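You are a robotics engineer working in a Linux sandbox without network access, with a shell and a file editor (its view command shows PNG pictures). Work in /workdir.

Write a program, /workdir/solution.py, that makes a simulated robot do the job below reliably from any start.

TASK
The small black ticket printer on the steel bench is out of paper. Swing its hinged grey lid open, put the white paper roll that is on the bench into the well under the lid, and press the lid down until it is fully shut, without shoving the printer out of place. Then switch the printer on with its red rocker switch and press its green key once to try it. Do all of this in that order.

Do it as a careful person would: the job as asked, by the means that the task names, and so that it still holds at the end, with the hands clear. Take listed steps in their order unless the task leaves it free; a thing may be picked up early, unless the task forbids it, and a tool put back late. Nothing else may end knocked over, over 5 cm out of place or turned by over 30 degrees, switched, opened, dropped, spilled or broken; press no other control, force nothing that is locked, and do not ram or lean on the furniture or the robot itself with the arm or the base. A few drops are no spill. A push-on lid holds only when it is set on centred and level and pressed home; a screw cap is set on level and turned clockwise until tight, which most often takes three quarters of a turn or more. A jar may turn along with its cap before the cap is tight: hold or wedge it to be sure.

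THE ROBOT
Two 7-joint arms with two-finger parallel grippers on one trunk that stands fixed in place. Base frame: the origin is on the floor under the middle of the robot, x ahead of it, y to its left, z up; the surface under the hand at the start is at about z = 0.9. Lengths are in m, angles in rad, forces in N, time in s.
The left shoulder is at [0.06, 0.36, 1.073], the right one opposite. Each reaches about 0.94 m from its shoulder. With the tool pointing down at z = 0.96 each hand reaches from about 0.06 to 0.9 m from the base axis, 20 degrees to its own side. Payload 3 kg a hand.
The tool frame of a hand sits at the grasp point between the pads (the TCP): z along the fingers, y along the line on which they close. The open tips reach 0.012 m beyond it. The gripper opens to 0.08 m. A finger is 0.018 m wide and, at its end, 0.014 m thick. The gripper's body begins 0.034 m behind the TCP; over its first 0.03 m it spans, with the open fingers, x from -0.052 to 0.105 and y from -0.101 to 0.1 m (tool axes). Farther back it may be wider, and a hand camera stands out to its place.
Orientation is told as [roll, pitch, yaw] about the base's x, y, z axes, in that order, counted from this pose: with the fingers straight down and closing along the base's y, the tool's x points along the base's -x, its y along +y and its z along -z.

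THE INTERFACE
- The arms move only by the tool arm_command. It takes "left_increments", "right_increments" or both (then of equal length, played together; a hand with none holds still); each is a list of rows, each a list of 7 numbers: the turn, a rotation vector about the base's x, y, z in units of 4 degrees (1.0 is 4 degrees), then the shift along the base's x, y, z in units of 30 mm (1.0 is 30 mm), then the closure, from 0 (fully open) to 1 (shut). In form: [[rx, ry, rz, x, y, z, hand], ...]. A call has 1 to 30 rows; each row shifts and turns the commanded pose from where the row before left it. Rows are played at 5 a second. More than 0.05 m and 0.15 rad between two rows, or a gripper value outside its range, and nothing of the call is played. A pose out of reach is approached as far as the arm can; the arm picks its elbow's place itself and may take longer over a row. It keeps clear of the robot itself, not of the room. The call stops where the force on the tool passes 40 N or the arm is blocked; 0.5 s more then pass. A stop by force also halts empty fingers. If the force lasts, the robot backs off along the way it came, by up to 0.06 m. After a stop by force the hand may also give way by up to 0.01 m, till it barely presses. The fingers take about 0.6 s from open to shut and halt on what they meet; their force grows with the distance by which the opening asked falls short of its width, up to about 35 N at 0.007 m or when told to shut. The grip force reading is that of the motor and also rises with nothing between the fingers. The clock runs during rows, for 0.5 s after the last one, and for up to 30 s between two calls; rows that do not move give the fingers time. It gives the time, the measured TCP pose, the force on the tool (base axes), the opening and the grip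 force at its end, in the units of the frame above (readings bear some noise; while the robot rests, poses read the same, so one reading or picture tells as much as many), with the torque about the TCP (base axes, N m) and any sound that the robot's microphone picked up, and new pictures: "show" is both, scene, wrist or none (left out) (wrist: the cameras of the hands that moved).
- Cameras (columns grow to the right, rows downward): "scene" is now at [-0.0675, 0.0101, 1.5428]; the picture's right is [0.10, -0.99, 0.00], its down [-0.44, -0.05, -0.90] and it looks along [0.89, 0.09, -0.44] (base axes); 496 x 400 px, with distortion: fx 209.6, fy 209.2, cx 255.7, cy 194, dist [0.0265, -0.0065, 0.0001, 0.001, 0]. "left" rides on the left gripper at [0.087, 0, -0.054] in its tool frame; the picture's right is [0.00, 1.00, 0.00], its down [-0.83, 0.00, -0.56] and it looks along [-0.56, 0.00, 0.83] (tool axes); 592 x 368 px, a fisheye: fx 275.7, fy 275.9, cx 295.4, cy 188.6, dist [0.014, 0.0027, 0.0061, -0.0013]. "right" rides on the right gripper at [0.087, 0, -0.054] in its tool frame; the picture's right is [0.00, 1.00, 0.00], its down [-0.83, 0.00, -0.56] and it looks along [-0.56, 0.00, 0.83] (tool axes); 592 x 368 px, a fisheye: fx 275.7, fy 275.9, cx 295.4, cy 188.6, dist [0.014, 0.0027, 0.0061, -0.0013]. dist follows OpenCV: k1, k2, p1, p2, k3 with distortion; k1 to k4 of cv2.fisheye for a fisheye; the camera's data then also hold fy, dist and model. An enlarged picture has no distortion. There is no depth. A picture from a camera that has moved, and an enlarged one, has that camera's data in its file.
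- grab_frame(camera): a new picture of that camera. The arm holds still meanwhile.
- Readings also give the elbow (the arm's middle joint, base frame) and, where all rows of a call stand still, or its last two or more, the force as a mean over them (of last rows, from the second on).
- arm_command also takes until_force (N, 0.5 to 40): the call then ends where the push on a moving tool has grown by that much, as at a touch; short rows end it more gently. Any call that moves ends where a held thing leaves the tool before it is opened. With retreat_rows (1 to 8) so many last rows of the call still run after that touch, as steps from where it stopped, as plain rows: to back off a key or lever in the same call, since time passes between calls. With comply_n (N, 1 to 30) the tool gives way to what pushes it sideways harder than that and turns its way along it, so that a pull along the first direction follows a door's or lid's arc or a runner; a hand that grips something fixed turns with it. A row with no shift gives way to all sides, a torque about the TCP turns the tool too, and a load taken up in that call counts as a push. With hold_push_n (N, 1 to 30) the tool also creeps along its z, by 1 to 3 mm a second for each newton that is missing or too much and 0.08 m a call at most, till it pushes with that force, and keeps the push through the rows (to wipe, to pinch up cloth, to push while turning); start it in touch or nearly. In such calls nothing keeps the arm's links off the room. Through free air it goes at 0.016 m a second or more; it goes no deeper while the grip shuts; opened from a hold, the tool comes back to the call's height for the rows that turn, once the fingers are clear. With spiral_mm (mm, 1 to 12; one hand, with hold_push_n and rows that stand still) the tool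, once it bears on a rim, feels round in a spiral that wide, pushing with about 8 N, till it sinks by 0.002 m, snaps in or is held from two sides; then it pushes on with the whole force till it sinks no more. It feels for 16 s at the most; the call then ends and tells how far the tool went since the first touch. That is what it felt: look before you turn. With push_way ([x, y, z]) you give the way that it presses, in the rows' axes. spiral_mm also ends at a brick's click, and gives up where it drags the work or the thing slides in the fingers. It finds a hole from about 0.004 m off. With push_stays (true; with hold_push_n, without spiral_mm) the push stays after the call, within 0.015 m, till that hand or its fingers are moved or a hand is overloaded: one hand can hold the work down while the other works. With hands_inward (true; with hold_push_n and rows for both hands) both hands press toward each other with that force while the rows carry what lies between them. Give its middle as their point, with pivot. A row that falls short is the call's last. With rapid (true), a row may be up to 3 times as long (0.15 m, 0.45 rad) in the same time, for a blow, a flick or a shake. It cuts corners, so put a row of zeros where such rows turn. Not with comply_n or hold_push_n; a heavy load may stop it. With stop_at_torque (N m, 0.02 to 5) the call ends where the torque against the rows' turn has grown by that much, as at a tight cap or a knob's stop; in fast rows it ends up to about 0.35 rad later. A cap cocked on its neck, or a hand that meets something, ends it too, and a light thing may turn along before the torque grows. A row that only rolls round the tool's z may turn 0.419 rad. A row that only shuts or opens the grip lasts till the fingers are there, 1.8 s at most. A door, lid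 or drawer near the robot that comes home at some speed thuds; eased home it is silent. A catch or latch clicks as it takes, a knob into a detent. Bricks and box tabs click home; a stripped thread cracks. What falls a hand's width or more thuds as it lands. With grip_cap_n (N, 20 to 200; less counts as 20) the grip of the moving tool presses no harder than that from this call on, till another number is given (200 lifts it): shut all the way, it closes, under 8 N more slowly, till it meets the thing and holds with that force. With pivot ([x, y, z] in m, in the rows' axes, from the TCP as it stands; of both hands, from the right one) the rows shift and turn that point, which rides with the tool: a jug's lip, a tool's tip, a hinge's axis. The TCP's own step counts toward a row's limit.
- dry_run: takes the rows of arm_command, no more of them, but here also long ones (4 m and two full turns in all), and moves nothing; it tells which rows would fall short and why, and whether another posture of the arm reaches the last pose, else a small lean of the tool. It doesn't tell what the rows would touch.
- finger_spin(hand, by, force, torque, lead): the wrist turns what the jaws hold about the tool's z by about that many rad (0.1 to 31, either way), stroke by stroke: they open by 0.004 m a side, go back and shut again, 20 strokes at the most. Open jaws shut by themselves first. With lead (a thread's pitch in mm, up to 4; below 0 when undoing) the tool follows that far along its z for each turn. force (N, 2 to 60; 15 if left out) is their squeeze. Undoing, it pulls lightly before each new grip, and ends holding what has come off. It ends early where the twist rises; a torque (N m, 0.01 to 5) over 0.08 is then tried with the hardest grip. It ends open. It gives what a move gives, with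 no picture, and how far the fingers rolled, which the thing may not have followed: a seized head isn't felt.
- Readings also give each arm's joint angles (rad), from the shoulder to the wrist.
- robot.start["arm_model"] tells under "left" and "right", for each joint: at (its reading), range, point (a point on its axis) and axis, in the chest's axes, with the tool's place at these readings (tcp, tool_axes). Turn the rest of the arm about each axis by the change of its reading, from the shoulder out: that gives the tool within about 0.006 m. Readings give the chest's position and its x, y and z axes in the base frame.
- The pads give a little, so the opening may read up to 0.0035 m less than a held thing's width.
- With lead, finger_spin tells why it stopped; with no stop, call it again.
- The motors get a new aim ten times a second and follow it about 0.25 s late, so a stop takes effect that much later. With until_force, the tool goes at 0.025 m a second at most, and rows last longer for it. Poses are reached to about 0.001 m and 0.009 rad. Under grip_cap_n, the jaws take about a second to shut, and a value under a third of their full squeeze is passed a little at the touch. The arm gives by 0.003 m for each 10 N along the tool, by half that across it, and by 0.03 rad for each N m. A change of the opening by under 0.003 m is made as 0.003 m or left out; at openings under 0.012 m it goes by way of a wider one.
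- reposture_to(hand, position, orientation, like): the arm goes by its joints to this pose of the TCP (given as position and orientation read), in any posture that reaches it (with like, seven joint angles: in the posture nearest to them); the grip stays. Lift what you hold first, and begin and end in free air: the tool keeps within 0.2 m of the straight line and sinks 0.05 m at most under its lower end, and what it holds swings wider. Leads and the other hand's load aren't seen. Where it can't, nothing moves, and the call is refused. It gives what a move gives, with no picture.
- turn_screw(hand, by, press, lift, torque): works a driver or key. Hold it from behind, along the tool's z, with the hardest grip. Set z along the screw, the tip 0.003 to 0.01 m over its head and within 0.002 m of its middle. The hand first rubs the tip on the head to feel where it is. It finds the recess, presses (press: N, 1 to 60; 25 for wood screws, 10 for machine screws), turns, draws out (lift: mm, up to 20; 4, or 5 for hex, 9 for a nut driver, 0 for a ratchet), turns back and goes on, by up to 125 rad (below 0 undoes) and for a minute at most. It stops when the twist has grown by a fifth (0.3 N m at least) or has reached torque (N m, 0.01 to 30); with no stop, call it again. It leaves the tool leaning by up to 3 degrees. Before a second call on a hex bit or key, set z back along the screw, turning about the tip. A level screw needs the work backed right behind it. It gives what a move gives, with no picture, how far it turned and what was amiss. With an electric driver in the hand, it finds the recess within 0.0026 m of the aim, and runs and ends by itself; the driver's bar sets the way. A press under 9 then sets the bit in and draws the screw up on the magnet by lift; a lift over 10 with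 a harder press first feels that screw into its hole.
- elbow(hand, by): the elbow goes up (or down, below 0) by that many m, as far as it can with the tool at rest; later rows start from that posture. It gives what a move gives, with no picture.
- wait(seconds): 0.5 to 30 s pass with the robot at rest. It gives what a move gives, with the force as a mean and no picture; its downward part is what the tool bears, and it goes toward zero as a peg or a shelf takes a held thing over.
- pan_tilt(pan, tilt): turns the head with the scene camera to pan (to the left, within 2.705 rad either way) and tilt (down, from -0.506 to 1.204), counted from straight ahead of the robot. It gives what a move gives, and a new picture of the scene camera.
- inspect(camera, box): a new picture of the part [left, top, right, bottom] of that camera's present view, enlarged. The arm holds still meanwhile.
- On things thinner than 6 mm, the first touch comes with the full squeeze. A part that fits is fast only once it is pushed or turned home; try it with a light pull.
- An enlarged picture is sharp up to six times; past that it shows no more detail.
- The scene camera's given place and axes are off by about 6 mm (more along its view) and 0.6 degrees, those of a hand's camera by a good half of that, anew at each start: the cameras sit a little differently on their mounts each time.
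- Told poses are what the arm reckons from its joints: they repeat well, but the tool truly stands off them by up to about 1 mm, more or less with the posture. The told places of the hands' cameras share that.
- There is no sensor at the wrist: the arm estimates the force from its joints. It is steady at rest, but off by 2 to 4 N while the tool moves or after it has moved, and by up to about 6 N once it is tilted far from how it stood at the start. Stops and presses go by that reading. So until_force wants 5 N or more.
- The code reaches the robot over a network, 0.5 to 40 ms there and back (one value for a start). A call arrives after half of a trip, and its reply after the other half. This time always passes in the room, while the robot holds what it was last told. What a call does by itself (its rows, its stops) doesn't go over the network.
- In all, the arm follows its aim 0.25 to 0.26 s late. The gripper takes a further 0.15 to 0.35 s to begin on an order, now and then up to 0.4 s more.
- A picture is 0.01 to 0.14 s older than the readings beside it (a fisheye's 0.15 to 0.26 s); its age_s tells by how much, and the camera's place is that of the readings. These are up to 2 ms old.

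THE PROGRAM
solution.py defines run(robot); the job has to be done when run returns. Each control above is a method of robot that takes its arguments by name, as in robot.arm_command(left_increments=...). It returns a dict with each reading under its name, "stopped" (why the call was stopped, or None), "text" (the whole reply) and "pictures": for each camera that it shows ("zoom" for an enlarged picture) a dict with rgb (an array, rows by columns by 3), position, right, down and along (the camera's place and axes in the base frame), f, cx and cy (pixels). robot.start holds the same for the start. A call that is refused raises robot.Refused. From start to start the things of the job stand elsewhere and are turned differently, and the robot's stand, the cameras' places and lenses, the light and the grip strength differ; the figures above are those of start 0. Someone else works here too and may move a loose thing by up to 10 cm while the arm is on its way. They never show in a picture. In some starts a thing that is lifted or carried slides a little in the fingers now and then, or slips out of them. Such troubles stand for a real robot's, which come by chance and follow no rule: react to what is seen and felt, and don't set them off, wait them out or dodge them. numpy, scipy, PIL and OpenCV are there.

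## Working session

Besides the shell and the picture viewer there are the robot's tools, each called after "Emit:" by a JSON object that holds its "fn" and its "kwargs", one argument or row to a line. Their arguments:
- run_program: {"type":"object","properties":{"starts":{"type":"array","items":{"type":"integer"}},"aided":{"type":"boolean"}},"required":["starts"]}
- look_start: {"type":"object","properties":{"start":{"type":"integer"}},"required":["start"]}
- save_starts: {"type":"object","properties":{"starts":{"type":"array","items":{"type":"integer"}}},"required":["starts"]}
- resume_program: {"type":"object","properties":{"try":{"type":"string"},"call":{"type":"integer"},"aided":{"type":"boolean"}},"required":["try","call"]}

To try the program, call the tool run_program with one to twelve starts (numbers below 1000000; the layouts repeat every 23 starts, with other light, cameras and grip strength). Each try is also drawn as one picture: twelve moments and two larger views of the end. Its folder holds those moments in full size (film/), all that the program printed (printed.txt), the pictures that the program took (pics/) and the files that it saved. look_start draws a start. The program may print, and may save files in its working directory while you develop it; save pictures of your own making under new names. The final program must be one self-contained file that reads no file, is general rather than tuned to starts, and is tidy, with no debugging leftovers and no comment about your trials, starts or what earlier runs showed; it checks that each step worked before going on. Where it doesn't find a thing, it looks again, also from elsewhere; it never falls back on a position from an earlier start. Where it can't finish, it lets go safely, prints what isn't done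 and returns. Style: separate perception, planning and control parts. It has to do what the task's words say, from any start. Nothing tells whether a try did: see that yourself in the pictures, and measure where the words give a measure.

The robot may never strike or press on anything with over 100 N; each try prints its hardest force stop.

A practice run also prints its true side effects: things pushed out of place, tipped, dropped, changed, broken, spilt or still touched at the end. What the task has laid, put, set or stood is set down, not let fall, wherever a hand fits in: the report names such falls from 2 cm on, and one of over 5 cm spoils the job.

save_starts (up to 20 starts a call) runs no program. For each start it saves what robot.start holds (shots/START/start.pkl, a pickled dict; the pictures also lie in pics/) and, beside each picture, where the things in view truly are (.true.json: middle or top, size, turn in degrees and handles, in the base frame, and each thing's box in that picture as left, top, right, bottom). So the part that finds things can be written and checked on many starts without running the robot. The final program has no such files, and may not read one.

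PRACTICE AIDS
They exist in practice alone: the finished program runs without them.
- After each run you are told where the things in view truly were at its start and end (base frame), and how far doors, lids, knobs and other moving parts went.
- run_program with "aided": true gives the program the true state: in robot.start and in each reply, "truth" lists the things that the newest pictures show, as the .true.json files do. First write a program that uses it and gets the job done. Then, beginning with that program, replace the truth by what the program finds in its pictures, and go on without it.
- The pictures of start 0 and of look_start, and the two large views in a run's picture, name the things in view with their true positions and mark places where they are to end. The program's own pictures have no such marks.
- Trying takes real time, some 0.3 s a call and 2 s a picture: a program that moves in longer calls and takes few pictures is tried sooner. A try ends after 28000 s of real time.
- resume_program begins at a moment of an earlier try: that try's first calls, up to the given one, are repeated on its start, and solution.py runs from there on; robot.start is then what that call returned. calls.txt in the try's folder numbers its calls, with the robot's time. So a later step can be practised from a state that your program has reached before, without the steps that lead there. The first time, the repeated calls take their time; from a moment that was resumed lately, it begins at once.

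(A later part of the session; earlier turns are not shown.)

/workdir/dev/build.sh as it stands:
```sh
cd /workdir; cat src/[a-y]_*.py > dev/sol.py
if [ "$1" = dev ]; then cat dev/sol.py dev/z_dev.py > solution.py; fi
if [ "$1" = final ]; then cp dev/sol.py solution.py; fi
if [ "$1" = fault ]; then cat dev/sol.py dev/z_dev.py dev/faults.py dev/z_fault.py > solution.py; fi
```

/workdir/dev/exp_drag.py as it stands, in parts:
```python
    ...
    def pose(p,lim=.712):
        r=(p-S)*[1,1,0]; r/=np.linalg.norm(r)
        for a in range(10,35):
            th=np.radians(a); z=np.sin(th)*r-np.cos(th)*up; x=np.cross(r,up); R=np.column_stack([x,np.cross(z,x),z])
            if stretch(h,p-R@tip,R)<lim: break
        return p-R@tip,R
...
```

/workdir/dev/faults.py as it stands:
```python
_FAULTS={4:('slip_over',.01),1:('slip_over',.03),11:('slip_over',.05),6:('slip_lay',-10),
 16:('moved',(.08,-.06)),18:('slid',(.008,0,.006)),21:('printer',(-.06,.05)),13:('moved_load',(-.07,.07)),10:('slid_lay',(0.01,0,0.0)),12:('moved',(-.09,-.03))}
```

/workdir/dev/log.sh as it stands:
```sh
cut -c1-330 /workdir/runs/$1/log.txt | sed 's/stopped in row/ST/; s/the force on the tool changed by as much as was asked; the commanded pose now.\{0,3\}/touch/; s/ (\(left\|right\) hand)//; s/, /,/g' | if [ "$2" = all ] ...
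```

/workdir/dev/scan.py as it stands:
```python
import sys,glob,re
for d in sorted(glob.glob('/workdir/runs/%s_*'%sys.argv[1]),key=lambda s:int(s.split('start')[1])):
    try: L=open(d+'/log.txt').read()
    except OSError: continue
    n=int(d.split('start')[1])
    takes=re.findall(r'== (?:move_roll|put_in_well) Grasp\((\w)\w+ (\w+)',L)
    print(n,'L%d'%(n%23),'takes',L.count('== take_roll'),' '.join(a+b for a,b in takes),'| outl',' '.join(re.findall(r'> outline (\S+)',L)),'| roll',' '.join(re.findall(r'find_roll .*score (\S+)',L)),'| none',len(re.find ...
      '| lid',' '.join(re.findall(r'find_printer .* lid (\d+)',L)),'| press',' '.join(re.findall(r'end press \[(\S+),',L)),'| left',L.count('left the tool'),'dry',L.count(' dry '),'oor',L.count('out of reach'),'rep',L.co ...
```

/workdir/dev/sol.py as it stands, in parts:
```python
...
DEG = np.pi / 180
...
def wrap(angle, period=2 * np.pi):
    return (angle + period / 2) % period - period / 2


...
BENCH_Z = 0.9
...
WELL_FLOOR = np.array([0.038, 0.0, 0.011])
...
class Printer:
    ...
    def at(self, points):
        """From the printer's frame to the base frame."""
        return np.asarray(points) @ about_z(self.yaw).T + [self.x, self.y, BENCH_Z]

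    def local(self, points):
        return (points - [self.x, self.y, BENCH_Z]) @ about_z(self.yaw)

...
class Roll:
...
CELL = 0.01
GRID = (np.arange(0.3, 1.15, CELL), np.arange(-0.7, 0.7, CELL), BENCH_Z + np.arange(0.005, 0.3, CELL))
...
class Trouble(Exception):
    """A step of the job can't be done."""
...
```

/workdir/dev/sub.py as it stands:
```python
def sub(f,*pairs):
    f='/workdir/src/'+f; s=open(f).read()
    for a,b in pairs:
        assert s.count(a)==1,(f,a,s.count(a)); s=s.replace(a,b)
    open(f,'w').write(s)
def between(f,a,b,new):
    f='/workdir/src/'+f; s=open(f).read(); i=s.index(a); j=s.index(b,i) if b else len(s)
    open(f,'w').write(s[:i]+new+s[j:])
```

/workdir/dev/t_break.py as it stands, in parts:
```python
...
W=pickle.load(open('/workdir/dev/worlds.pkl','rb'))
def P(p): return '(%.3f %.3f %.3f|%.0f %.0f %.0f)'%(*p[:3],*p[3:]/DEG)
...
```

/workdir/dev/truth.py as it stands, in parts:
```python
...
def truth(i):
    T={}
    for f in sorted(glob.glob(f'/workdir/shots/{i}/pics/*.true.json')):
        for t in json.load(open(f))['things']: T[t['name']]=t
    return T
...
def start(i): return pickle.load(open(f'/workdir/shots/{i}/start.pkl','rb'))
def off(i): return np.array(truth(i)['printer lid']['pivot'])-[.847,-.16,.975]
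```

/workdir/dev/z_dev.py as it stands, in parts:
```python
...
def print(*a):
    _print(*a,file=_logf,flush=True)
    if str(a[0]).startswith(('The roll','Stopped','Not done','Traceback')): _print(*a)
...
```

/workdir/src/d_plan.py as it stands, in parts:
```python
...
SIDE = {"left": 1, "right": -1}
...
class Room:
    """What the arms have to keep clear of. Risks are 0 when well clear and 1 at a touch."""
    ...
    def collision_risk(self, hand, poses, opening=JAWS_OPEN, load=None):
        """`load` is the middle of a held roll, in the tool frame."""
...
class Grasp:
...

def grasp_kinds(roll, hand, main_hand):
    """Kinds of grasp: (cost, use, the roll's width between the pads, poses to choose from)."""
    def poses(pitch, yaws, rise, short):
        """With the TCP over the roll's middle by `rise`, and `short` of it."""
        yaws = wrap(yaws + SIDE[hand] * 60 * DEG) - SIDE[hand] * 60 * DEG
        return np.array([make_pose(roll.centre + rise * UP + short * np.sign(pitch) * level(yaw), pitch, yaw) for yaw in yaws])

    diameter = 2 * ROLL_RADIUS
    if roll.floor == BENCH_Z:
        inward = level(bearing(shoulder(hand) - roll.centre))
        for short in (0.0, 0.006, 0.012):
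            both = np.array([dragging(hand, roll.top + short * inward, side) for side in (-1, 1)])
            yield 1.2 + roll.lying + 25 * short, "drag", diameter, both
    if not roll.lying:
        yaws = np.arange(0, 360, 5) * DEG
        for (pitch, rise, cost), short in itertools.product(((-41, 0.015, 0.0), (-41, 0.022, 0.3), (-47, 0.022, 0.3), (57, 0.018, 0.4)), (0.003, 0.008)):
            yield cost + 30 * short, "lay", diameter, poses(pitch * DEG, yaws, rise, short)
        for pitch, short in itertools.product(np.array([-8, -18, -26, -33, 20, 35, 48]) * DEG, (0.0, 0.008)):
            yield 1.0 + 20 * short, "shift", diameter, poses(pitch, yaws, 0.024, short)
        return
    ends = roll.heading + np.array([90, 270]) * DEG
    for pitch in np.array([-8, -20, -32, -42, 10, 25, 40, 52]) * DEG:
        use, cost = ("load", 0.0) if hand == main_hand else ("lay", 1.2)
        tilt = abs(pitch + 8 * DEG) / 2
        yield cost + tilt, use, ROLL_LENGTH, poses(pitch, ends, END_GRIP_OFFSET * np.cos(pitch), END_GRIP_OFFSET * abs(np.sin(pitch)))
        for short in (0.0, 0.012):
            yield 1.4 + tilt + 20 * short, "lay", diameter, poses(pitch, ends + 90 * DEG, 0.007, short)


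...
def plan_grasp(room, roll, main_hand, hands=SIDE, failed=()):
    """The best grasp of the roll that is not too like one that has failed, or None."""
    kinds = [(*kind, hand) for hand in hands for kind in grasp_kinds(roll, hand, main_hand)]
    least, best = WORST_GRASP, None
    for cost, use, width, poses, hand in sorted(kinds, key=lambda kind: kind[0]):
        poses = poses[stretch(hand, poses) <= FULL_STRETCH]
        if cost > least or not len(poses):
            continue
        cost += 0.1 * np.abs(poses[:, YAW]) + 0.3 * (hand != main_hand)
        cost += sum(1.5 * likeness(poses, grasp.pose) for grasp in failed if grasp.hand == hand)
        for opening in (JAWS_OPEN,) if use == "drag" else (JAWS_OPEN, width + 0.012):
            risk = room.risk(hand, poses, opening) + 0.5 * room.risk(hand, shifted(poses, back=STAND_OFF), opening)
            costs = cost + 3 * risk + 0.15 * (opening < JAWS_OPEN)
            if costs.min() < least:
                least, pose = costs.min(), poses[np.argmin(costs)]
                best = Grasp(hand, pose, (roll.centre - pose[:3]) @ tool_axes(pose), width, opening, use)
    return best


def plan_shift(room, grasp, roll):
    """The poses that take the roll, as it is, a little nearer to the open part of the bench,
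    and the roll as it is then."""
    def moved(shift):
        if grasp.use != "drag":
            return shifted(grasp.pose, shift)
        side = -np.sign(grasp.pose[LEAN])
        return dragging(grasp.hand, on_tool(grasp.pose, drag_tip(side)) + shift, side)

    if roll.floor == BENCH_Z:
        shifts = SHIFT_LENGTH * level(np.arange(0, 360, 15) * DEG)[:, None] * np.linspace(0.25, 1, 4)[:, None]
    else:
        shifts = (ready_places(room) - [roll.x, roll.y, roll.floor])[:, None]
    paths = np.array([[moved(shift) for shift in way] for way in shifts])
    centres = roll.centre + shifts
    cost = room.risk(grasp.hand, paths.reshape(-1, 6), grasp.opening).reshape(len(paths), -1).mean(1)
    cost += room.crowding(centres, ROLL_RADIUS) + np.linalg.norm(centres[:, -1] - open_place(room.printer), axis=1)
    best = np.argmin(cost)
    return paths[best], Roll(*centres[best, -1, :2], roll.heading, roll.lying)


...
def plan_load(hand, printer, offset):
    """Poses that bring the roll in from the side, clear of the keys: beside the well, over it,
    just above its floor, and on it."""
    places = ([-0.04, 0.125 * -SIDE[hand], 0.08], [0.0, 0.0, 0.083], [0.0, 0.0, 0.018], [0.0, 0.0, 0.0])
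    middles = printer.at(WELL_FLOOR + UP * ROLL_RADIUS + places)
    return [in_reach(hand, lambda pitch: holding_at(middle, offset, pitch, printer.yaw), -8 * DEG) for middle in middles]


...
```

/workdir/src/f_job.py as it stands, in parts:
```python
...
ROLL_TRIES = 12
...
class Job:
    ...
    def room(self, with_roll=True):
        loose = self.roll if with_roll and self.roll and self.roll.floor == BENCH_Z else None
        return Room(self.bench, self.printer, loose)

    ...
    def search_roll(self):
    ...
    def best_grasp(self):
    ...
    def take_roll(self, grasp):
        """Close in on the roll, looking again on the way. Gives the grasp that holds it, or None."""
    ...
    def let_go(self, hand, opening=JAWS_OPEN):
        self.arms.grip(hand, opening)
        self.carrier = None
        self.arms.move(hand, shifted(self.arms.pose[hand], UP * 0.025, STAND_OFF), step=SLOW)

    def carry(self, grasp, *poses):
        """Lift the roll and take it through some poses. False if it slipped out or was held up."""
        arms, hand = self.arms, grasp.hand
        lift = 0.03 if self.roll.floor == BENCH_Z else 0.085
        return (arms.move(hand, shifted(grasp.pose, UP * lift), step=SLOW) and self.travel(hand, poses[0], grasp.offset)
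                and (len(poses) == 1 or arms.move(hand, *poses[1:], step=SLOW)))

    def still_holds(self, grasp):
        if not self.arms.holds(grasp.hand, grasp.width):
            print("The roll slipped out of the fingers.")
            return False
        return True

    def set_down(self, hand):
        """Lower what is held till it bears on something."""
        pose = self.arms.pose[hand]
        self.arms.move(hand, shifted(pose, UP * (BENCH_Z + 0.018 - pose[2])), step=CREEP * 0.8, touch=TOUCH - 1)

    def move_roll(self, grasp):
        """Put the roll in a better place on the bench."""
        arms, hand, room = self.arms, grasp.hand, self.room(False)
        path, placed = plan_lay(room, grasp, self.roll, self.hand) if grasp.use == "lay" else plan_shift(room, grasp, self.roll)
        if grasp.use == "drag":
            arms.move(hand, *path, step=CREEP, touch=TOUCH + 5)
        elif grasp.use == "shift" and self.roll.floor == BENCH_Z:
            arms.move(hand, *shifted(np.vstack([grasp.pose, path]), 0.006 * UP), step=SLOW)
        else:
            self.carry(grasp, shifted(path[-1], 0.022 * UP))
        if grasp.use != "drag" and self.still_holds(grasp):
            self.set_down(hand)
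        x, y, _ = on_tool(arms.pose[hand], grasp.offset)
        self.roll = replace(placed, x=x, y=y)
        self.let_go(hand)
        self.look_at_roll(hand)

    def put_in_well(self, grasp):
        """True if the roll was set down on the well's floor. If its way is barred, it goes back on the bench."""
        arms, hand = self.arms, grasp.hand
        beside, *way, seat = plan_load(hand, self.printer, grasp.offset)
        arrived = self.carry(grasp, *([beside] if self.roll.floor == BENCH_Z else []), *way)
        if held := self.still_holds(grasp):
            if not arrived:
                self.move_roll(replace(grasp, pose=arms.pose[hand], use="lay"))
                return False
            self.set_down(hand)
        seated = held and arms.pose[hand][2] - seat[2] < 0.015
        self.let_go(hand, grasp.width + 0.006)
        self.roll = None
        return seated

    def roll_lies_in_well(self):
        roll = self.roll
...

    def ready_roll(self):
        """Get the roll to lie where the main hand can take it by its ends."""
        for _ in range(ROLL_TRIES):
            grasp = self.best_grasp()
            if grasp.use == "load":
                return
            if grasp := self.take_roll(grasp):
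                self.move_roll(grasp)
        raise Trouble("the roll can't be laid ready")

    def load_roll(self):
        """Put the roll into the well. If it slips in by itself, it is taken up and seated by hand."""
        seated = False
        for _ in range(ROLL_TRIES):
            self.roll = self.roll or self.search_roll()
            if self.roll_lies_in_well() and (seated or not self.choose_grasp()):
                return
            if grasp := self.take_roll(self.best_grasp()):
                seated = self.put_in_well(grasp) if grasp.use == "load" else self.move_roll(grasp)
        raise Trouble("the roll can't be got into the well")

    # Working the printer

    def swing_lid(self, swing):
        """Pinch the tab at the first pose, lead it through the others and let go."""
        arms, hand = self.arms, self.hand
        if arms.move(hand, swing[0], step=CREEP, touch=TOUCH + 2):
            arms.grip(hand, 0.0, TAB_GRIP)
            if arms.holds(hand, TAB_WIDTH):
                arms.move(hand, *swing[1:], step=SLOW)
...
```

```bash
cd /workdir && bash dev/log.sh 022_start11 | sed -n '/FAULT/,$p' | cut -c1-210 | head -70; echo; bash dev/log.sh 022_start1 | sed -n '/FAULT/,/shut_lid/p' | cut -c1-210 | head -50; python dev/scan.py 022 | cut -d'|' -f1,6,7
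```

```text
!! FAULT slip
  #55 arm r1 t82 p[0.77,-0.0692,1.0393] o[0,-8,0] F[1,2,-1] w0.0717 sw8 q[1.2,-0.2,1.2,0.5]   TRUE roll=([0.769,-0.12,0.941],-165.0,0)
The roll slipped out of the fingers.
== search_roll
> find_printer Printer(0.7477 -0.1105 yaw -0.3 lid 97) support 1.00
> find_roll Roll(0.7687 -0.1213 standing floor 0.911) score 1.21
> plan_grasp Grasp(right shift [0.769,-0.121,0.965] [0,-8,0] open 0.080) 
== take_roll Grasp(right shift [0.769,-0.121,0.965] [0,-8,0] open 0.080)
> find_roll Roll(0.7672 -0.1202 standing floor 0.911) score 1.01
> plan_grasp Grasp(right shift [0.767,-0.12,0.965] [0,-8,0] open 0.080) 
> outline 0.78
  #70 arm r12 t96 p[0.7644,-0.1211,0.9859] o[0,-8,0] F[0,1,1] w0.0798 sw8 q[1.4,-0.2,1.0,0.4] ST 9: touch
  #71 arm r6 t98 p[0.7573,-0.1206,1.0601] o[0,-8,0] F[1,0,-2] w0.0798 sw7 q[1.4,-0.2,1.1,0.4]   TRUE lid=96.8
> plan_grasp Grasp(right shift [0.767,-0.12,0.965] [0,20,180] open 0.080) 
== take_roll Grasp(right shift [0.767,-0.12,0.965] [0,20,180] open 0.080)
> find_roll Roll(0.7680 -0.1188 standing floor 0.911) score 1.17
> plan_grasp Grasp(right shift [0.768,-0.119,0.965] [0,20,180] open 0.080) 
> outline 0.97
  #78 arm r11 t109 p[0.7597,-0.1192,0.9868] o[1,20,180] F[0,-1,0] w0.0798 sw18 q[1.6,-0.6,0.7,-2.4] ST 7: touch
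> plan_grasp Grasp(right shift [0.768,-0.119,0.965] [0,-18,0] open 0.080) 
== take_roll Grasp(right shift [0.768,-0.119,0.965] [0,-18,0] open 0.080)
> find_roll Roll(0.7679 -0.1200 standing floor 0.911) score 0.99
> plan_grasp Grasp(right shift [0.768,-0.12,0.965] [0,-18,0] open 0.080) 
> outline 0.76
  #86 arm r12 t121 p[0.7608,-0.1191,0.9866] o[-1,-18,0] F[0,2,1] w0.0798 sw3 q[1.6,-0.2,0.7,0.5] ST 8: touch
> plan_grasp Grasp(right shift [0.768,-0.12,0.965] [0,-8,-30] open 0.080) 
== take_roll Grasp(right shift [0.768,-0.12,0.965] [0,-8,-30] open 0.080)
> find_roll Roll(0.7676 -0.1203 standing floor 0.911) score 1.15
> plan_grasp Grasp(right shift [0.768,-0.12,0.965] [0,-8,-30] open 0.080) 
> outline 0.94
  #94 arm r12 t129 p[0.7652,-0.1186,0.9857] o[0,-8,-30] F[0,1,1] w0.0798 sw1 q[1.4,-0.1,1.0,0.9] ST 8: touch
  #95 arm r6 t131 p[0.7593,-0.115,1.06] o[0,-8,-30] F[0,0,0] w0.0798 sw1 q[1.3,-0.1,1.2,0.9]   TRUE lid=96.9
> plan_grasp Grasp(right shift [0.768,-0.12,0.965] [0,-18,25] open 0.080) 
== take_roll Grasp(right shift [0.768,-0.12,0.965] [0,-18,25] open 0.080)
> find_roll Roll(0.7701 -0.1195 standing floor 0.911) score 1.00
> plan_grasp Grasp(right shift [0.77,-0.119,0.965] [0,-18,25] open 0.080) 
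> outline 0.71
  #102 arm r12 t138 p[0.7633,-0.1224,0.9871] o[0,-18,25] F[-1,1,0] w0.0798 sw6 q[1.6,-0.1,0.7,-0.1] ST 8: touch
> plan_grasp Grasp(right shift [0.77,-0.119,0.965] [0,20,205] open 0.080) 
== take_roll Grasp(right shift [0.77,-0.119,0.965] [0,20,205] open 0.080)
> find_roll Roll(0.7676 -0.1190 standing floor 0.911) score 1.14
> plan_grasp Grasp(right shift [0.768,-0.119,0.965] [0,20,205] open 0.080) 
> outline 0.99
  #110 arm r11 t151 p[0.7608,-0.1221,0.9871] o[0,20,-155] F[0,1,-2] w0.0798 sw17 q[1.7,-0.4,0.6,-3.0] ST 7: touch
> plan_grasp Grasp(left shift [0.76,-0.119,0.965] [0,20,-180] open 0.080) 
== take_roll Grasp(left shift [0.76,-0.119,0.965] [0,20,-180] open 0.080)
> find_roll Roll(0.7689 -0.1175 standing floor 0.911) score 1.25
> plan_grasp Grasp(left shift [0.761,-0.115,0.965] [0,-18,-20] open 0.066) 
> outline 0.61
> plan_grasp Grasp(right shift [0.769,-0.118,0.965] [0,20,150] open 0.080) 
== take_roll Grasp(right shift [0.769,-0.118,0.965] [0,20,150] open 0.080)
> find_roll Roll(0.7680 -0.1190 standing floor 0.911) score 1.13
> plan_grasp Grasp(right shift [0.768,-0.119,0.965] [0,20,150] open 0.080) 
> outline 0.99
  #129 arm r12 t188 p[0.7615,-0.1142,0.9871] o[0,20,150] F[0,1,0] w0.0798 sw19 q[1.5,-0.7,1.0,-1.8] ST 8: touch
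  #130 arm r6 t190 p[0.7469,-0.1059,1.0589] o[0,20,150] F[0,1,0] w0.0798 sw18 q[1.5,-0.7,1.1,-1.9]   TRUE lid=97.0
> plan_grasp Grasp(left shift [0.76,-0.119,0.965] [0,20,-180] open 0.080) 
== take_roll Grasp(left shift [0.76,-0.119,0.965] [0,20,-180] open 0.080)
> find_roll Roll(0.7700 -0.1173 standing floor 0.911) score 1.25
> plan_grasp Grasp(left shift [0.77,-0.117,0.965] [0,20,-210] open 0.080) 
> outline 0.96
  #140 arm l11 t209 p[0.7614,-0.1139,0.9875] o[0,20,150] F[-1,-2,2] w0.0798 sw-24 q[0.9,0.4,0.9,-3.2] ST 7: touch 
> plan_grasp Grasp(right shift [0.77,-0.117,0.965] [0,-8,35] open 0.066) 
== take_roll Grasp(right shift [0.77,-0.117,0.965] [0,-8,35] open 0.066)
> find_roll Roll(0.7692 -0.1204 standing floor 0.911) score 1.04
> plan_grasp Grasp(right shift [0.769,-0.12,0.965] [0,-8,30] open 0.080) 
> outline 0.86
  #150 arm r12 t226 p[0.7673,-0.1232,0.9859] o[0,-8,30] F[-1,0,-1] w0.0798 sw18 q[1.4,-0.3,1.0,-0.0] ST 9: touch
> plan_grasp Grasp(left shift [0.761,-0.12,0.965] [0,20,-185] open 0.080) 
== take_roll Grasp(left shift [0.761,-0.12,0.965] [0,20,-185] open 0.080)

!! FAULT slip
  #55 arm r1 t82 p[0.7739,-0.0824,1.0402] o[0,-8,0] F[1,1,-1] w0.0719 sw7 q[1.2,-0.2,1.1,0.5]   TRUE roll=([0.78,-0.112,0.941],25.0,0)
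The roll slipped out of the fingers.
== search_roll
> find_printer Printer(0.7480 -0.1104 yaw 0.3 lid 96) support 1.00
> find_roll Roll(0.7810 -0.1118 standing floor 0.911) score 1.20
> plan_grasp Grasp(right shift [0.781,-0.112,0.965] [0,-8,35] open 0.066) 
== take_roll Grasp(right shift [0.781,-0.112,0.965] [0,-8,35] open 0.066)
> find_roll Roll(0.7805 -0.1109 standing floor 0.911) score 0.97
> plan_grasp Grasp(right shift [0.78,-0.111,0.965] [0,-8,35] open 0.066) 
> outline 0.90
  #72 arm r1 t101 p[0.7796,-0.1117,0.9649] o[0,-8,35] F[0,0,0] w0.0528 sw12 q[1.3,-0.2,1.0,-0.2]   TRUE lid=97.3 roll=([0.78,-0.111,0.941],24.0,0)
== move_roll Grasp(right shift [0.78,-0.111,0.965] [0,-8,35] open 0.066)
  #73 arm r7 t103 p[0.7795,-0.1113,1.0503] o[0,-8,35] F[1,2,-3] w0.0528 sw11 q[1.2,-0.2,1.1,-0.2]   TRUE roll=([0.78,-0.111,1.026],24.0,0)
  #75 arm r12 t106 p[0.5392,-0.0006,0.9758] o[0,-8,35] F[1,2,-3] w0.0528 sw5 q[2.1,-0.1,0.7,0.1]   TRUE roll=([0.54,0.0,0.952],24.0,0)
== set_down right
  #76 arm r16 t108 p[0.5388,0.0002,0.954] o[0,-8,35] F[0,0,0] w0.0528 sw6 q[2.1,-0.2,0.6,0.2] ST 8: touch TRUE roll=([0.539,0.001,0.93],24.0,0)
  #77 arm r1 t109 p[0.5389,-0.0011,0.9539] o[0,-8,35] F[0,0,0] w0.0799 sw6 q[2.1,-0.2,0.6,0.2]   TRUE roll=([0.539,0.0,0.93],24.0,0)
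> find_roll Roll(0.5403 -0.0001 standing floor 0.900) score 1.24
> plan_grasp Grasp(right lay [0.537,-0.0,0.945] [0,-41,0] open 0.080) 
== take_roll Grasp(right lay [0.537,-0.0,0.945] [0,-41,0] open 0.080)
> find_roll Roll(0.5387 -0.0005 standing floor 0.900) score 1.24
> plan_grasp Grasp(right lay [0.536,-0.001,0.945] [0,-41,0] open 0.080) 
> outline 0.95
  #87 arm r1 t121 p[0.5358,-0.0013,0.9444] o[-1,-41,1] F[-2,2,0] w0.0535 sw7 q[2.2,-1.5,0.5,1.9]   TRUE roll=([0.539,-0.001,0.93],24.0,0)
== move_roll Grasp(right lay [0.536,-0.001,0.945] [0,-41,0] open 0.080)
  #88 arm r4 t122 p[0.5355,-0.0018,0.9751] o[0,-41,1] F[0,0,-4] w0.0535 sw5 q[2.3,-1.3,0.5,1.8]   TRUE roll=([0.539,-0.001,0.961],24.0,0)
  #90 arm r19 t126 p[0.5199,-0.0163,0.9514] o[0,49,-89] F[2,0,-4] w0.0535 sw15 q[2.3,1.1,0.5,1.1]   TRUE roll=([0.52,-0.002,0.948],0.0,90)
== set_down right
  #91 arm r10 t128 p[0.52,-0.016,0.9308] o[0,49,-89] F[2,0,0] w0.0535 sw18 q[2.3,1.1,0.5,1.0] ST 7: touch TRUE roll=([0.52,-0.001,0.927],0.0,90)
  #92 arm r1 t130 p[0.52,-0.016,0.9308] o[0,49,-89] F[2,-1,-1] w0.0799 sw18 q[2.3,1.1,0.5,1.0]   TRUE roll=([0.519,-0.001,0.927],0.0,90)
> find_roll Roll(0.5176 -0.0008 lying 91 floor 0.900) score 1.00
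> plan_grasp Grasp(right load [0.515,-0.001,0.947] [0,-8,1] open 0.080) 
== take_roll Grasp(right load [0.515,-0.001,0.947] [0,-8,1] open 0.080)
> find_roll Roll(0.5179 -0.0016 lying 90 floor 0.900) score 1.00
> plan_grasp Grasp(right load [0.515,-0.002,0.947] [0,-8,0] open 0.080) 
> outline 1.00
  #102 arm r1 t142 p[0.515,-0.0017,0.9473] o[0,-8,1] F[0,1,0] w0.0597 sw14 q[2.2,-0.5,0.7,1.0]   TRUE roll=([0.519,-0.001,0.927],1.0,90)
== put_in_well Grasp(right load [0.515,-0.002,0.947] [0,-8,0] open 0.080)
  #103 arm r4 t144 p[0.5149,-0.0016,0.9771] o[0,-8,1] F[-1,1,-3] w0.0597 sw12 q[2.1,-0.4,0.8,1.0]   TRUE roll=([0.519,-0.002,0.957],0.0,90)
  #105 arm r7 t146 p[0.7422,0.0145,1.0384] o[0,-8,0] F[-1,1,-4] w0.0597 sw30 q[1.1,-0.6,1.3,0.7]   TRUE roll=([0.746,0.015,1.018],0.0,90)
  #106 arm r15 t149 p[0.7827,-0.1109,0.9762] o[0,-8,0] F[0,1,-3] w0.0597 sw29 q[1.3,-0.6,1.1,0.6]   TRUE roll=([0.787,-0.111,0.956],0.0,90)
== set_down right
  #107 arm r16 t151 p[0.7831,-0.1108,0.9584] o[0,-8,0] F[0,1,-1] w0.0597 sw28 q[1.3,-0.6,1.1,0.6] ST 7: touch TRUE roll=([0.787,-0.111,0.938],0.0,90)
  #108 arm r1 t152 p[0.7829,-0.11,0.9592] o[0,-8,0] F[0,4,1] w0.0653 sw28 q[1.3,-0.6,1.1,0.6]   TRUE lid=98.1 roll=([0.784,-0.111,0.938],0.0,90)
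  #109 arm r6 t154 p[0.776,-0.1112,1.0329] o[0,-8,0] F[0,1,-1] w0.0657 sw27 q[1.3,-0.5,1.2,0.6]   TRUE lid=98.2
== search_roll
> find_printer Printer(0.7483 -0.1100 yaw 0.1 lid 97) support 0.99
> find_roll Roll(0.7840 -0.1109 lying 90 floor 0.911) score 1.00
== shut_lid
1 L1 takes 5 llay rload rshift rlay rload | press -0.0004 -0.0007 -0.0033 | left 0 dry 0 oor 0 rep 0 sw 30 {'click'}
4 L4 takes 3 rlay rload rload | press 0.0003 -0.0003 -0.0029 | left 0 dry 0 oor 0 rep 0 sw 21 {'click'}
6 L6 takes 3 llay rlay rload | press 0.0000 -0.0006 -0.0034 | left 0 dry 0 oor 0 rep 0 sw 36 {'click'}
10 L10 takes 2 rlay rload | press -0.0021 -0.0029 -0.0054 | left 0 dry 0 oor 0 rep 0 sw 46 {'click'}
11 L11 takes 13 llay rload | press  | left 0 dry 0 oor 0 rep 0 sw 41 set()
12 L12 takes 3 llay rload | press 0.0009 0.0004 -0.0025 | left 0 dry 0 oor 0 rep 0 sw 16 {'click'}
13 L13 takes 3 rlay rload | press -0.0003 -0.0010 -0.0037 | left 0 dry 0 oor 0 rep 0 sw 37 {'click'}
16 L16 takes 3 rlay rload | press -0.0004 -0.0010 -0.0036 | left 0 dry 0 oor 0 rep 0 sw 14 {'click'}
18 L18 takes 2 rlay rload | press -0.0004 -0.0009 -0.0034 | left 0 dry 0 oor 0 rep 0 sw 25 {'click'}
21 L21 takes 2 rlay rload | press 0.0001 -0.0005 -0.0031 | left 0 dry 0 oor 0 rep 0 sw 27 {'click'}
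```

```bash
cd /workdir && python - <<'E'
import sys; sys.path.insert(0,'dev')
from sub import sub, between
between('f_job.py','    def put_in_well(','    def ready_roll(','''    def put_in_well(self, grasp):
        """Set the roll down on the well's floor. If its way is barred, it goes back on the bench."""
        arms, hand = self.arms, grasp.hand
        arrived = self.carry(grasp, *plan_load(hand, self.printer, grasp.offset))
        if self.still_holds(grasp):
            if not arrived:
                return self.move_roll(replace(grasp, pose=arms.pose[hand], use="lay"))
            self.set_down(hand)
        self.let_go(hand, grasp.width + 0.006)
        self.roll = None

    def roll_is_seated(self):
        roll = self.roll
        return roll.floor > BENCH_Z and roll.lying and abs(wrap(roll.heading - self.printer.yaw - 90 * DEG, np.pi)) < 20 * DEG

''')
between('f_job.py','    def load_roll(','    # Working the printer','''    def load_roll(self):
        for _ in range(ROLL_TRIES):
            self.roll = self.roll or self.search_roll()
            if self.roll_is_seated():
                return
            if grasp := self.take_roll(self.best_grasp()):
                (self.put_in_well if grasp.use == "load" else self.move_roll)(grasp)
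        raise Trouble("the roll can't be got into the well")

''')
sub('f_job.py',('"""Put the roll in a better place on the bench."""','"""Put the roll in a better place."""'))
sub('d_plan.py',
('''    """Poses that bring the roll in from the side, clear of the keys: beside the well, over it,
    just above its floor, and on it."""
    places = ([-0.04, 0.125 * -SIDE[hand], 0.08], [0.0, 0.0, 0.083], [0.0, 0.0, 0.018], [0.0, 0.0, 0.0])
''','''    """Poses that bring the roll in from the side, clear of the keys: beside the well, over it,
    and just above its floor."""
    places = ([-0.04, 0.125 * -SIDE[hand], 0.08], [0.0, 0.0, 0.08], [0.0, 0.0, 0.018])
'''),
("def grasp_kinds(roll, hand, main_hand):","""def way_to_well(printer, roll):
    return (printer.at(WELL_FLOOR) - roll.centre) * [1, 1, 0]


def grasp_kinds(printer, roll, hand, main_hand):"""),
("""    if roll.floor == BENCH_Z:
        inward =""","""    if np.linalg.norm(way_to_well(printer, roll)) > 0.008:
        inward ="""),
("grasp_kinds(roll, hand, main_hand)]","grasp_kinds(room.printer, roll, hand, main_hand)]"),
('''    """The poses that take the roll, as it is, a little nearer to the open part of the bench,
    and the roll as it is then."""''','''    """The poses that take the roll, as it is, nearer to the open part of the bench, and the roll
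    as it is then. A drag in the well takes it to the middle, where the fingers fit beside it."""'''),
("""    if roll.floor == BENCH_Z:
        shifts = SHIFT""","""    if roll.floor > BENCH_Z and grasp.use == "drag":
        shift = way_to_well(room.printer, roll)
        return moved(shift)[None], replace(roll, x=roll.x + shift[0], y=roll.y + shift[1])
    if roll.floor == BENCH_Z:
        shifts = SHIFT"""))
E
bash dev/build.sh fault; cd dev; cat > t_well.py <<'E'
from t_break import *
p,r,b=W[11]; p=replace(p,lid=97*DEG); c=p.at(WELL_FLOOR)
for dx,dy in((-.016,-.01),(.02,.02),(0,-.022),(.022,0),(-.022,.0),(0,.012),(-.009,0),(0,.007)):
  for ly,h in((False,0),(True,0),(True,45*DEG)):
    r=Roll(c[0]+dx*(.6 if h else 1),c[1]+dy*(.6 if h else 1),h,ly,c[2]); room=Room(b,p); o=[]
    for k in range(3):
        g=plan_grasp(room,r,'right')
        if not g: o.append('NONE'); break
        o.append('%s %s %s o%.3f r%.2f'%(g.hand[0],g.use,P(g.pose)[-14:],g.opening,room.collision_risk(g.hand,g.pose[None],g.opening)[0]))
        if g.use!='drag': break
        _,r=plan_shift(room,g,r)
    print(dx,dy,ly,round(h/DEG),o)
E
python t_well.py
```

```text
-0.016 -0.01 False 0 ['r shift  0.965|0 -8 0) o0.080 r0.76']
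-0.016 -0.01 True 0 ['r lay  0.945|0 -8 0) o0.066 r1.42']
-0.016 -0.01 True 45 ['r load 957|0 -20 -45) o0.072 r1.77']
0.02 0.02 False 0 ['r shift  0.965|0 -8 0) o0.080 r1.02']
0.02 0.02 True 0 ['r lay  0.945|0 -8 0) o0.080 r1.35']
0.02 0.02 True 45 ['r load 957|0 -20 -45) o0.080 r1.27']
0 -0.022 False 0 ['r shift  0.965|0 -8 0) o0.080 r0.77']
0 -0.022 True 0 ['r load .953|0 -42 90) o0.072 r0.93']
0 -0.022 True 45 ['r load 957|0 -20 -45) o0.080 r1.77']
0.022 0 False 0 ['r shift  0.965|0 -8 0) o0.066 r0.48']
0.022 0 True 0 ['r lay  0.945|0 -8 0) o0.080 r1.41']
0.022 0 True 45 ['r load .956|0 25 135) o0.080 r1.39']
-0.022 0.0 False 0 ['r shift  0.965|0 -8 0) o0.066 r0.48']
-0.022 0.0 True 0 ['r lay  0.945|0 -8 0) o0.066 r1.14']
-0.022 0.0 True 45 ['r load .958|0 -8 135) o0.072 r1.27']
0 0.012 False 0 ['r shift 965|0 -33 -50) o0.066 r0.82']
0 0.012 True 0 ['r lay  0.945|0 -8 0) o0.066 r1.13']
0 0.012 True 45 ['r load 957|0 -20 -45) o0.080 r1.32']
-0.009 0 False 0 ['r shift .965|0 -8 -35) o0.066 r0.28']
-0.009 0 True 0 ['r lay  0.945|0 -8 0) o0.066 r1.13']
-0.009 0 True 45 ['r load 957|0 -20 -45) o0.072 r1.14']
0 0.007 False 0 ['r shift 0.965|0 -8 35) o0.066 r0.47']
0 0.007 True 0 ['r lay  0.945|0 -8 0) o0.080 r1.13']
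0 0.007 True 45 ['r load 957|0 -20 -45) o0.072 r0.97']
```

```bash
cd /workdir && python - <<'E'
import sys; sys.path.insert(0,'dev')
from sub import sub, between
sub('d_plan.py',
("""    if np.linalg.norm(way_to_well(printer, roll)) > 0.008:
        inward =""","""    cornered = roll.floor > BENCH_Z and not roll.lying and np.linalg.norm(way_to_well(printer, roll)) > 0.008
    if roll.floor == BENCH_Z or cornered:
        inward ="""),
("""    if not roll.lying:
        yaws = np.arange(0, 360, 5) * DEG""","""    if cornered:
        return
    if not roll.lying:
        yaws = np.arange(0, 360, 5) * DEG"""))
E
cat > dev/faults.py <<'E'
_FAULTS={11:('slip_over',.05),15:('slip_over',.045),8:('slip_over',.06),7:('slip_side',1.02)}
E
bash dev/build.sh fault; cd dev; python t_well.py | grep False
```

```text
-0.016 -0.01 False 0 ['NONE']
0.02 0.02 False 0 ['l drag .975|-10 0 59) o0.080 r1.05', 'r shift .965|0 -8 -30) o0.066 r0.38']
0 -0.022 False 0 ['NONE']
0.022 0 False 0 ['l drag .971|-15 0 58) o0.080 r2.83', 'r shift .965|0 -8 -30) o0.066 r0.38']
-0.022 0.0 False 0 ['NONE']
0 0.012 False 0 ['l drag .975|-10 0 58) o0.080 r2.02', 'r shift .965|0 -8 -30) o0.066 r0.38']
-0.009 0 False 0 ['NONE']
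0 0.007 False 0 ['r shift 0.965|0 -8 35) o0.066 r0.47']
```

```bash
cd /workdir && python - <<'E'
import sys; sys.path.insert(0,'dev')
from sub import sub, between
sub('d_plan.py',
("""    cornered = roll.floor > BENCH_Z and not roll.lying and np.linalg.norm(way_to_well(printer, roll)) > 0.008
    if roll.floor == BENCH_Z or cornered:
""","""    if roll.floor == BENCH_Z:
"""),
("""    if cornered:
        return
""",""),
("""def way_to_well(printer, roll):
    return (printer.at(WELL_FLOOR) - roll.centre) * [1, 1, 0]


def grasp_kinds(printer, roll, hand, main_hand):""","def grasp_kinds(roll, hand, main_hand):"),
("grasp_kinds(room.printer, roll, hand, main_hand)]","grasp_kinds(roll, hand, main_hand)]"),
('''    """The poses that take the roll, as it is, nearer to the open part of the bench, and the roll
    as it is then. A drag in the well takes it to the middle, where the fingers fit beside it."""''','''    """The poses that take the roll, as it is, a little nearer to the open part of the bench,
    and the roll as it is then."""'''),
("""    if roll.floor > BENCH_Z and grasp.use == "drag":
        shift = way_to_well(room.printer, roll)
        return moved(shift)[None], replace(roll, x=roll.x + shift[0], y=roll.y + shift[1])
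""",""))
sub('f_job.py',('"""Put the roll in a better place."""','"""Put the roll in a better place on the bench."""'))
E
bash dev/build.sh dev; cd dev; cat > t_grid.py <<'E'
from t_break import *
from multiprocessing import Pool
def one(a):
    i,x,y,ly=a; p,r,b=W[i]; r=Roll(x,y,ly or 0.,ly is not None); room=Room(b,p)
    c=ndimage.map_coordinates(b.clutter,((r.centre-[g[0] for g in GRID])/CELL)[:,None],order=1)[0]
    if c<.03 or (np.abs(p.local(r.centre)[:2])<[.128,.088]).all() or x>b.back-.03: return '   .  '
    o=''; worst=0
    for k in range(5):
        g=plan_grasp(room,r,'right')
        if g is None: return (o+'X').center(6)
        worst=max(worst,room.collision_risk(g.hand,g.pose[None],g.opening)[0])
        o+={'drag':'d','shift':'s','lay':'l','load':'o'}[g.use].upper() if g.hand=='left' else {'drag':'d','shift':'s','lay':'l','load':'o'}[g.use]
        if g.use in('load','lay'): break
        _,r=plan_shift(room,g,r)
    return (o+('!' if worst>1 else '?' if worst>.6 else '')).center(6)
if __name__=='__main__':
  for i in map(int,sys.argv[1:]):
    p,r,b=W[i]; xs=np.arange(.97,.4,-.05); ys=np.arange(.35,-.36,-.05)
    res=Pool(2).map(one,[(i,x,y,None) for x in xs for y in ys]); print(i,p,b.back); print('     '+''.join(('%.2f'%y).center(6) for y in ys))
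    for k,x in enumerate(xs): print('%.2f '%x+''.join(res[k*len(ys):(k+1)*len(ys)]))
E
time OMP_NUM_THREADS=1 python t_grid.py 3 9
```

```text
3 Printer(x=np.float64(0.7433668897670497), y=np.float64(-0.1582519910425994), yaw=np.float64(-0.0011828076059198864), lid=np.float64(0.0)) 0.9700000000000006
      0.35  0.30  0.25  0.20  0.15  0.10  0.05  0.00 -0.05 -0.10 -0.15 -0.20 -0.25 -0.30 -0.35 
0.97    .     .     .     .     .     .     .     .     .     .     .     .     .     .     .  
0.92  SSL!    .     .     .     .    L     Dl    Dl    l     l!   sDl?  sl!    sl    l     l   
0.87    .   SL?   SL?    Sl    L     L     l     L     L      .     .     .    l     l     l   
0.82    .   SL!    L     L     L     l     l     l     L      .     .     .    l     l     l   
0.77    .   Sl!    L     l     l     l     l     l     L      .     .     .    l     l     l   
0.72    .     .    L     l     l     l     l     l     L      .     .     .    l     l     l   
0.67    .     .    L?    l     l     l     l     l     L      .     .     .    l     l     l   
0.62    .     .     .    l?    l     l     l     l     l      .     .     .    l     l     l   
0.57    .     .     .     .     .    l     l     l     l     l     l     l     l     l     l   
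0.52  SL!     .     .     .     .    l     l     l     l     l     l     l     l     l     l   
0.47  sl?    sl    l     l     l     l     l     l     l     l     l     l     l     l     l   
0.42   sl    dl    dl    l     l     l     l     l     l     l     l     l     l     l     l   
9 Printer(x=np.float64(0.7478951751030284), y=np.float64(-0.06274038702465878), yaw=np.float64(0.002487738386482065), lid=np.float64(0.0)) 0.9800000000000006
      0.35  0.30  0.25  0.20  0.15  0.10  0.05  0.00 -0.05 -0.10 -0.15 -0.20 -0.25 -0.30 -0.35 
0.97    .     .     .     .     .     .     .     .     .     .     .     .     .     .     .  
0.92    .     .     .    L     L     L     DL    DL    l?    l!    sl    l     l     l     l   
0.87  SL?    L     L     L     L     L     L      .     .     .     .    l     l     l     l   
0.82   L     L     L     L     L     L     L      .     .     .     .    l     l     l     l   
0.77   L     L     L     l     l     l     L      .     .     .     .    l     l     l     l   
0.72   L     L     l     l     l     l     L      .     .     .     .    l     l     l     l   
0.67   L     L     l     l     l     l     L      .     .     .     .    l     l     l     l   
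0.62    .     .    l     l     l     l     l      .     .     .    l     l     l     l     l   
0.57    .     .     .    l     l     l     l     l     l     l     l     l     l     l     l   
0.52    .     .    l     l     l     l     l     l     l     l     l     l     l     l     l   
0.47   l     l     l     l     l     l     l     l     l     l     l     l     l     l     l   
0.42   l     l     l     l     l     l     l     l     l     l     l     l     l     l     l   
real	0m18.151s
user	0m32.988s
sys	0m0.905s
```

```bash
cd /workdir/dev && cat truth.py; python - <<'E'
from truth import *
import numpy as np
for i in range(23):
    t=truth(i); o=off(i); c=np.array(t['ticket paper roll']['centre']); s=start(i)
    print(i,np.round(o,3)[:2],np.round(c-o,3)[:2],'L',s['left_position'],'R',s['right_position'], s['head pan, tilt'] if 'head pan, tilt' in s else '')
E
```

```text
import json,glob,numpy as np,pickle,functools
@functools.cache
def truth(i):
    T={}
    for f in sorted(glob.glob(f'/workdir/shots/{i}/pics/*.true.json')):
        for t in json.load(open(f))['things']: T[t['name']]=t
    return T
@functools.cache
def start(i): return pickle.load(open(f'/workdir/shots/{i}/start.pkl','rb'))
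def off(i): return np.array(truth(i)['printer lid']['pivot'])-[.847,-.16,.975]
0 [0. 0.] [0.538 0.011] L [0.467, 0.1311, 1.3308] R [0.5013, -0.2832, 1.2885] [0.103, 0.461]
1 [0.   0.05] [ 0.858 -0.02 ] L [0.5144, 0.1106, 1.3233] R [0.4825, -0.2839, 1.3167] [0.18, 0.372]
2 [0.   0.05] [0.654 0.075] L [0.4674, 0.1282, 1.3065] R [0.5117, -0.2769, 1.2393] [-0.126, 0.511]
3 [0. 0.] [0.768 0.011] L [0.4691, 0.1211, 1.3022] R [0.5129, -0.3422, 1.2906] [0.159, 0.506]
4 [0. 0.] [0.726 0.071] L [0.4632, 0.1443, 1.3229] R [0.5395, -0.3404, 1.2329] [0.18, 0.522]
5 [0. 0.] [0.787 0.077] L [0.5905, 0.1445, 1.2837] R [0.5943, -0.3596, 1.3126] [-0.168, 0.625]
6 [0.   0.05] [0.882 0.015] L [0.5914, 0.1605, 1.2679] R [0.4816, -0.2111, 1.3368] [0.152, 0.749]
7 [0.   0.05] [0.954 0.014] L [0.5893, 0.1403, 1.2424] R [0.5668, -0.342, 1.2657] [0.04, 0.482]
8 [0. 0.] [ 0.845 -0.048] L [0.5168, 0.1572, 1.291] R [0.4369, -0.2917, 1.3108] [-0.105, 0.332]
9 [0.  0.1] [ 0.648 -0.015] L [0.5826, 0.1731, 1.2322] R [0.4705, -0.284, 1.3322] [0.07, 0.634]
10 [0. 0.] [ 0.54  -0.067] L [0.5369, 0.0744, 1.2537] R [0.4249, -0.2919, 1.2622] [0.112, 0.817]
11 [0.   0.05] [ 0.858 -0.039] L [0.5183, 0.1029, 1.3046] R [0.4619, -0.2673, 1.2349] [-0.284, 0.33]
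12 [0.   0.05] [0.828 0.16 ] L [0.5135, 0.1153, 1.2823] R [0.4572, -0.2831, 1.2461] [0.25, 0.646]
13 [0. 0.] [ 0.59  -0.096] L [0.5623, 0.0565, 1.2513] R [0.5697, -0.3874, 1.3191] [0.086, 0.607]
14 [0.  0.1] [ 0.581 -0.082] L [0.5288, 0.1629, 1.2911] R [0.4592, -0.2891, 1.315] [0.049, 0.548]
15 [0.   0.05] [ 0.915 -0.008] L [0.5473, 0.1813, 1.3187] R [0.5984, -0.3405, 1.3245] [-0.08, 0.36]
16 [0.   0.05] [0.654 0.04 ] L [0.57, 0.2295, 1.2385] R [0.495, -0.2491, 1.2898] [-0.01, 0.517]
17 [0.   0.05] [0.541 0.023] L [0.5551, 0.133, 1.3185] R [0.4342, -0.2176, 1.3383] [0.202, 0.73]
18 [0. 0.] [0.703 0.048] L [0.4795, 0.0718, 1.2657] R [0.4803, -0.3473, 1.2557] [-0.023, 0.635]
19 [0.05 0.  ] [0.919 0.126] L [0.5736, 0.2023, 1.326] R [0.4977, -0.2654, 1.2668] [-0.234, 0.415]
20 [0. 0.] [0.536 0.066] L [0.544, 0.1075, 1.2785] R [0.4727, -0.3044, 1.3143] [-0.283, 0.66]
21 [0.   0.05] [0.728 0.054] L [0.4972, 0.1752, 1.2663] R [0.5491, -0.3535, 1.2708] [-0.077, 0.646]
22 [0.   0.05] [0.926 0.028] L [0.5379, 0.1762, 1.3085] R [0.5384, -0.3076, 1.3376] [0.023, 0.627]
```

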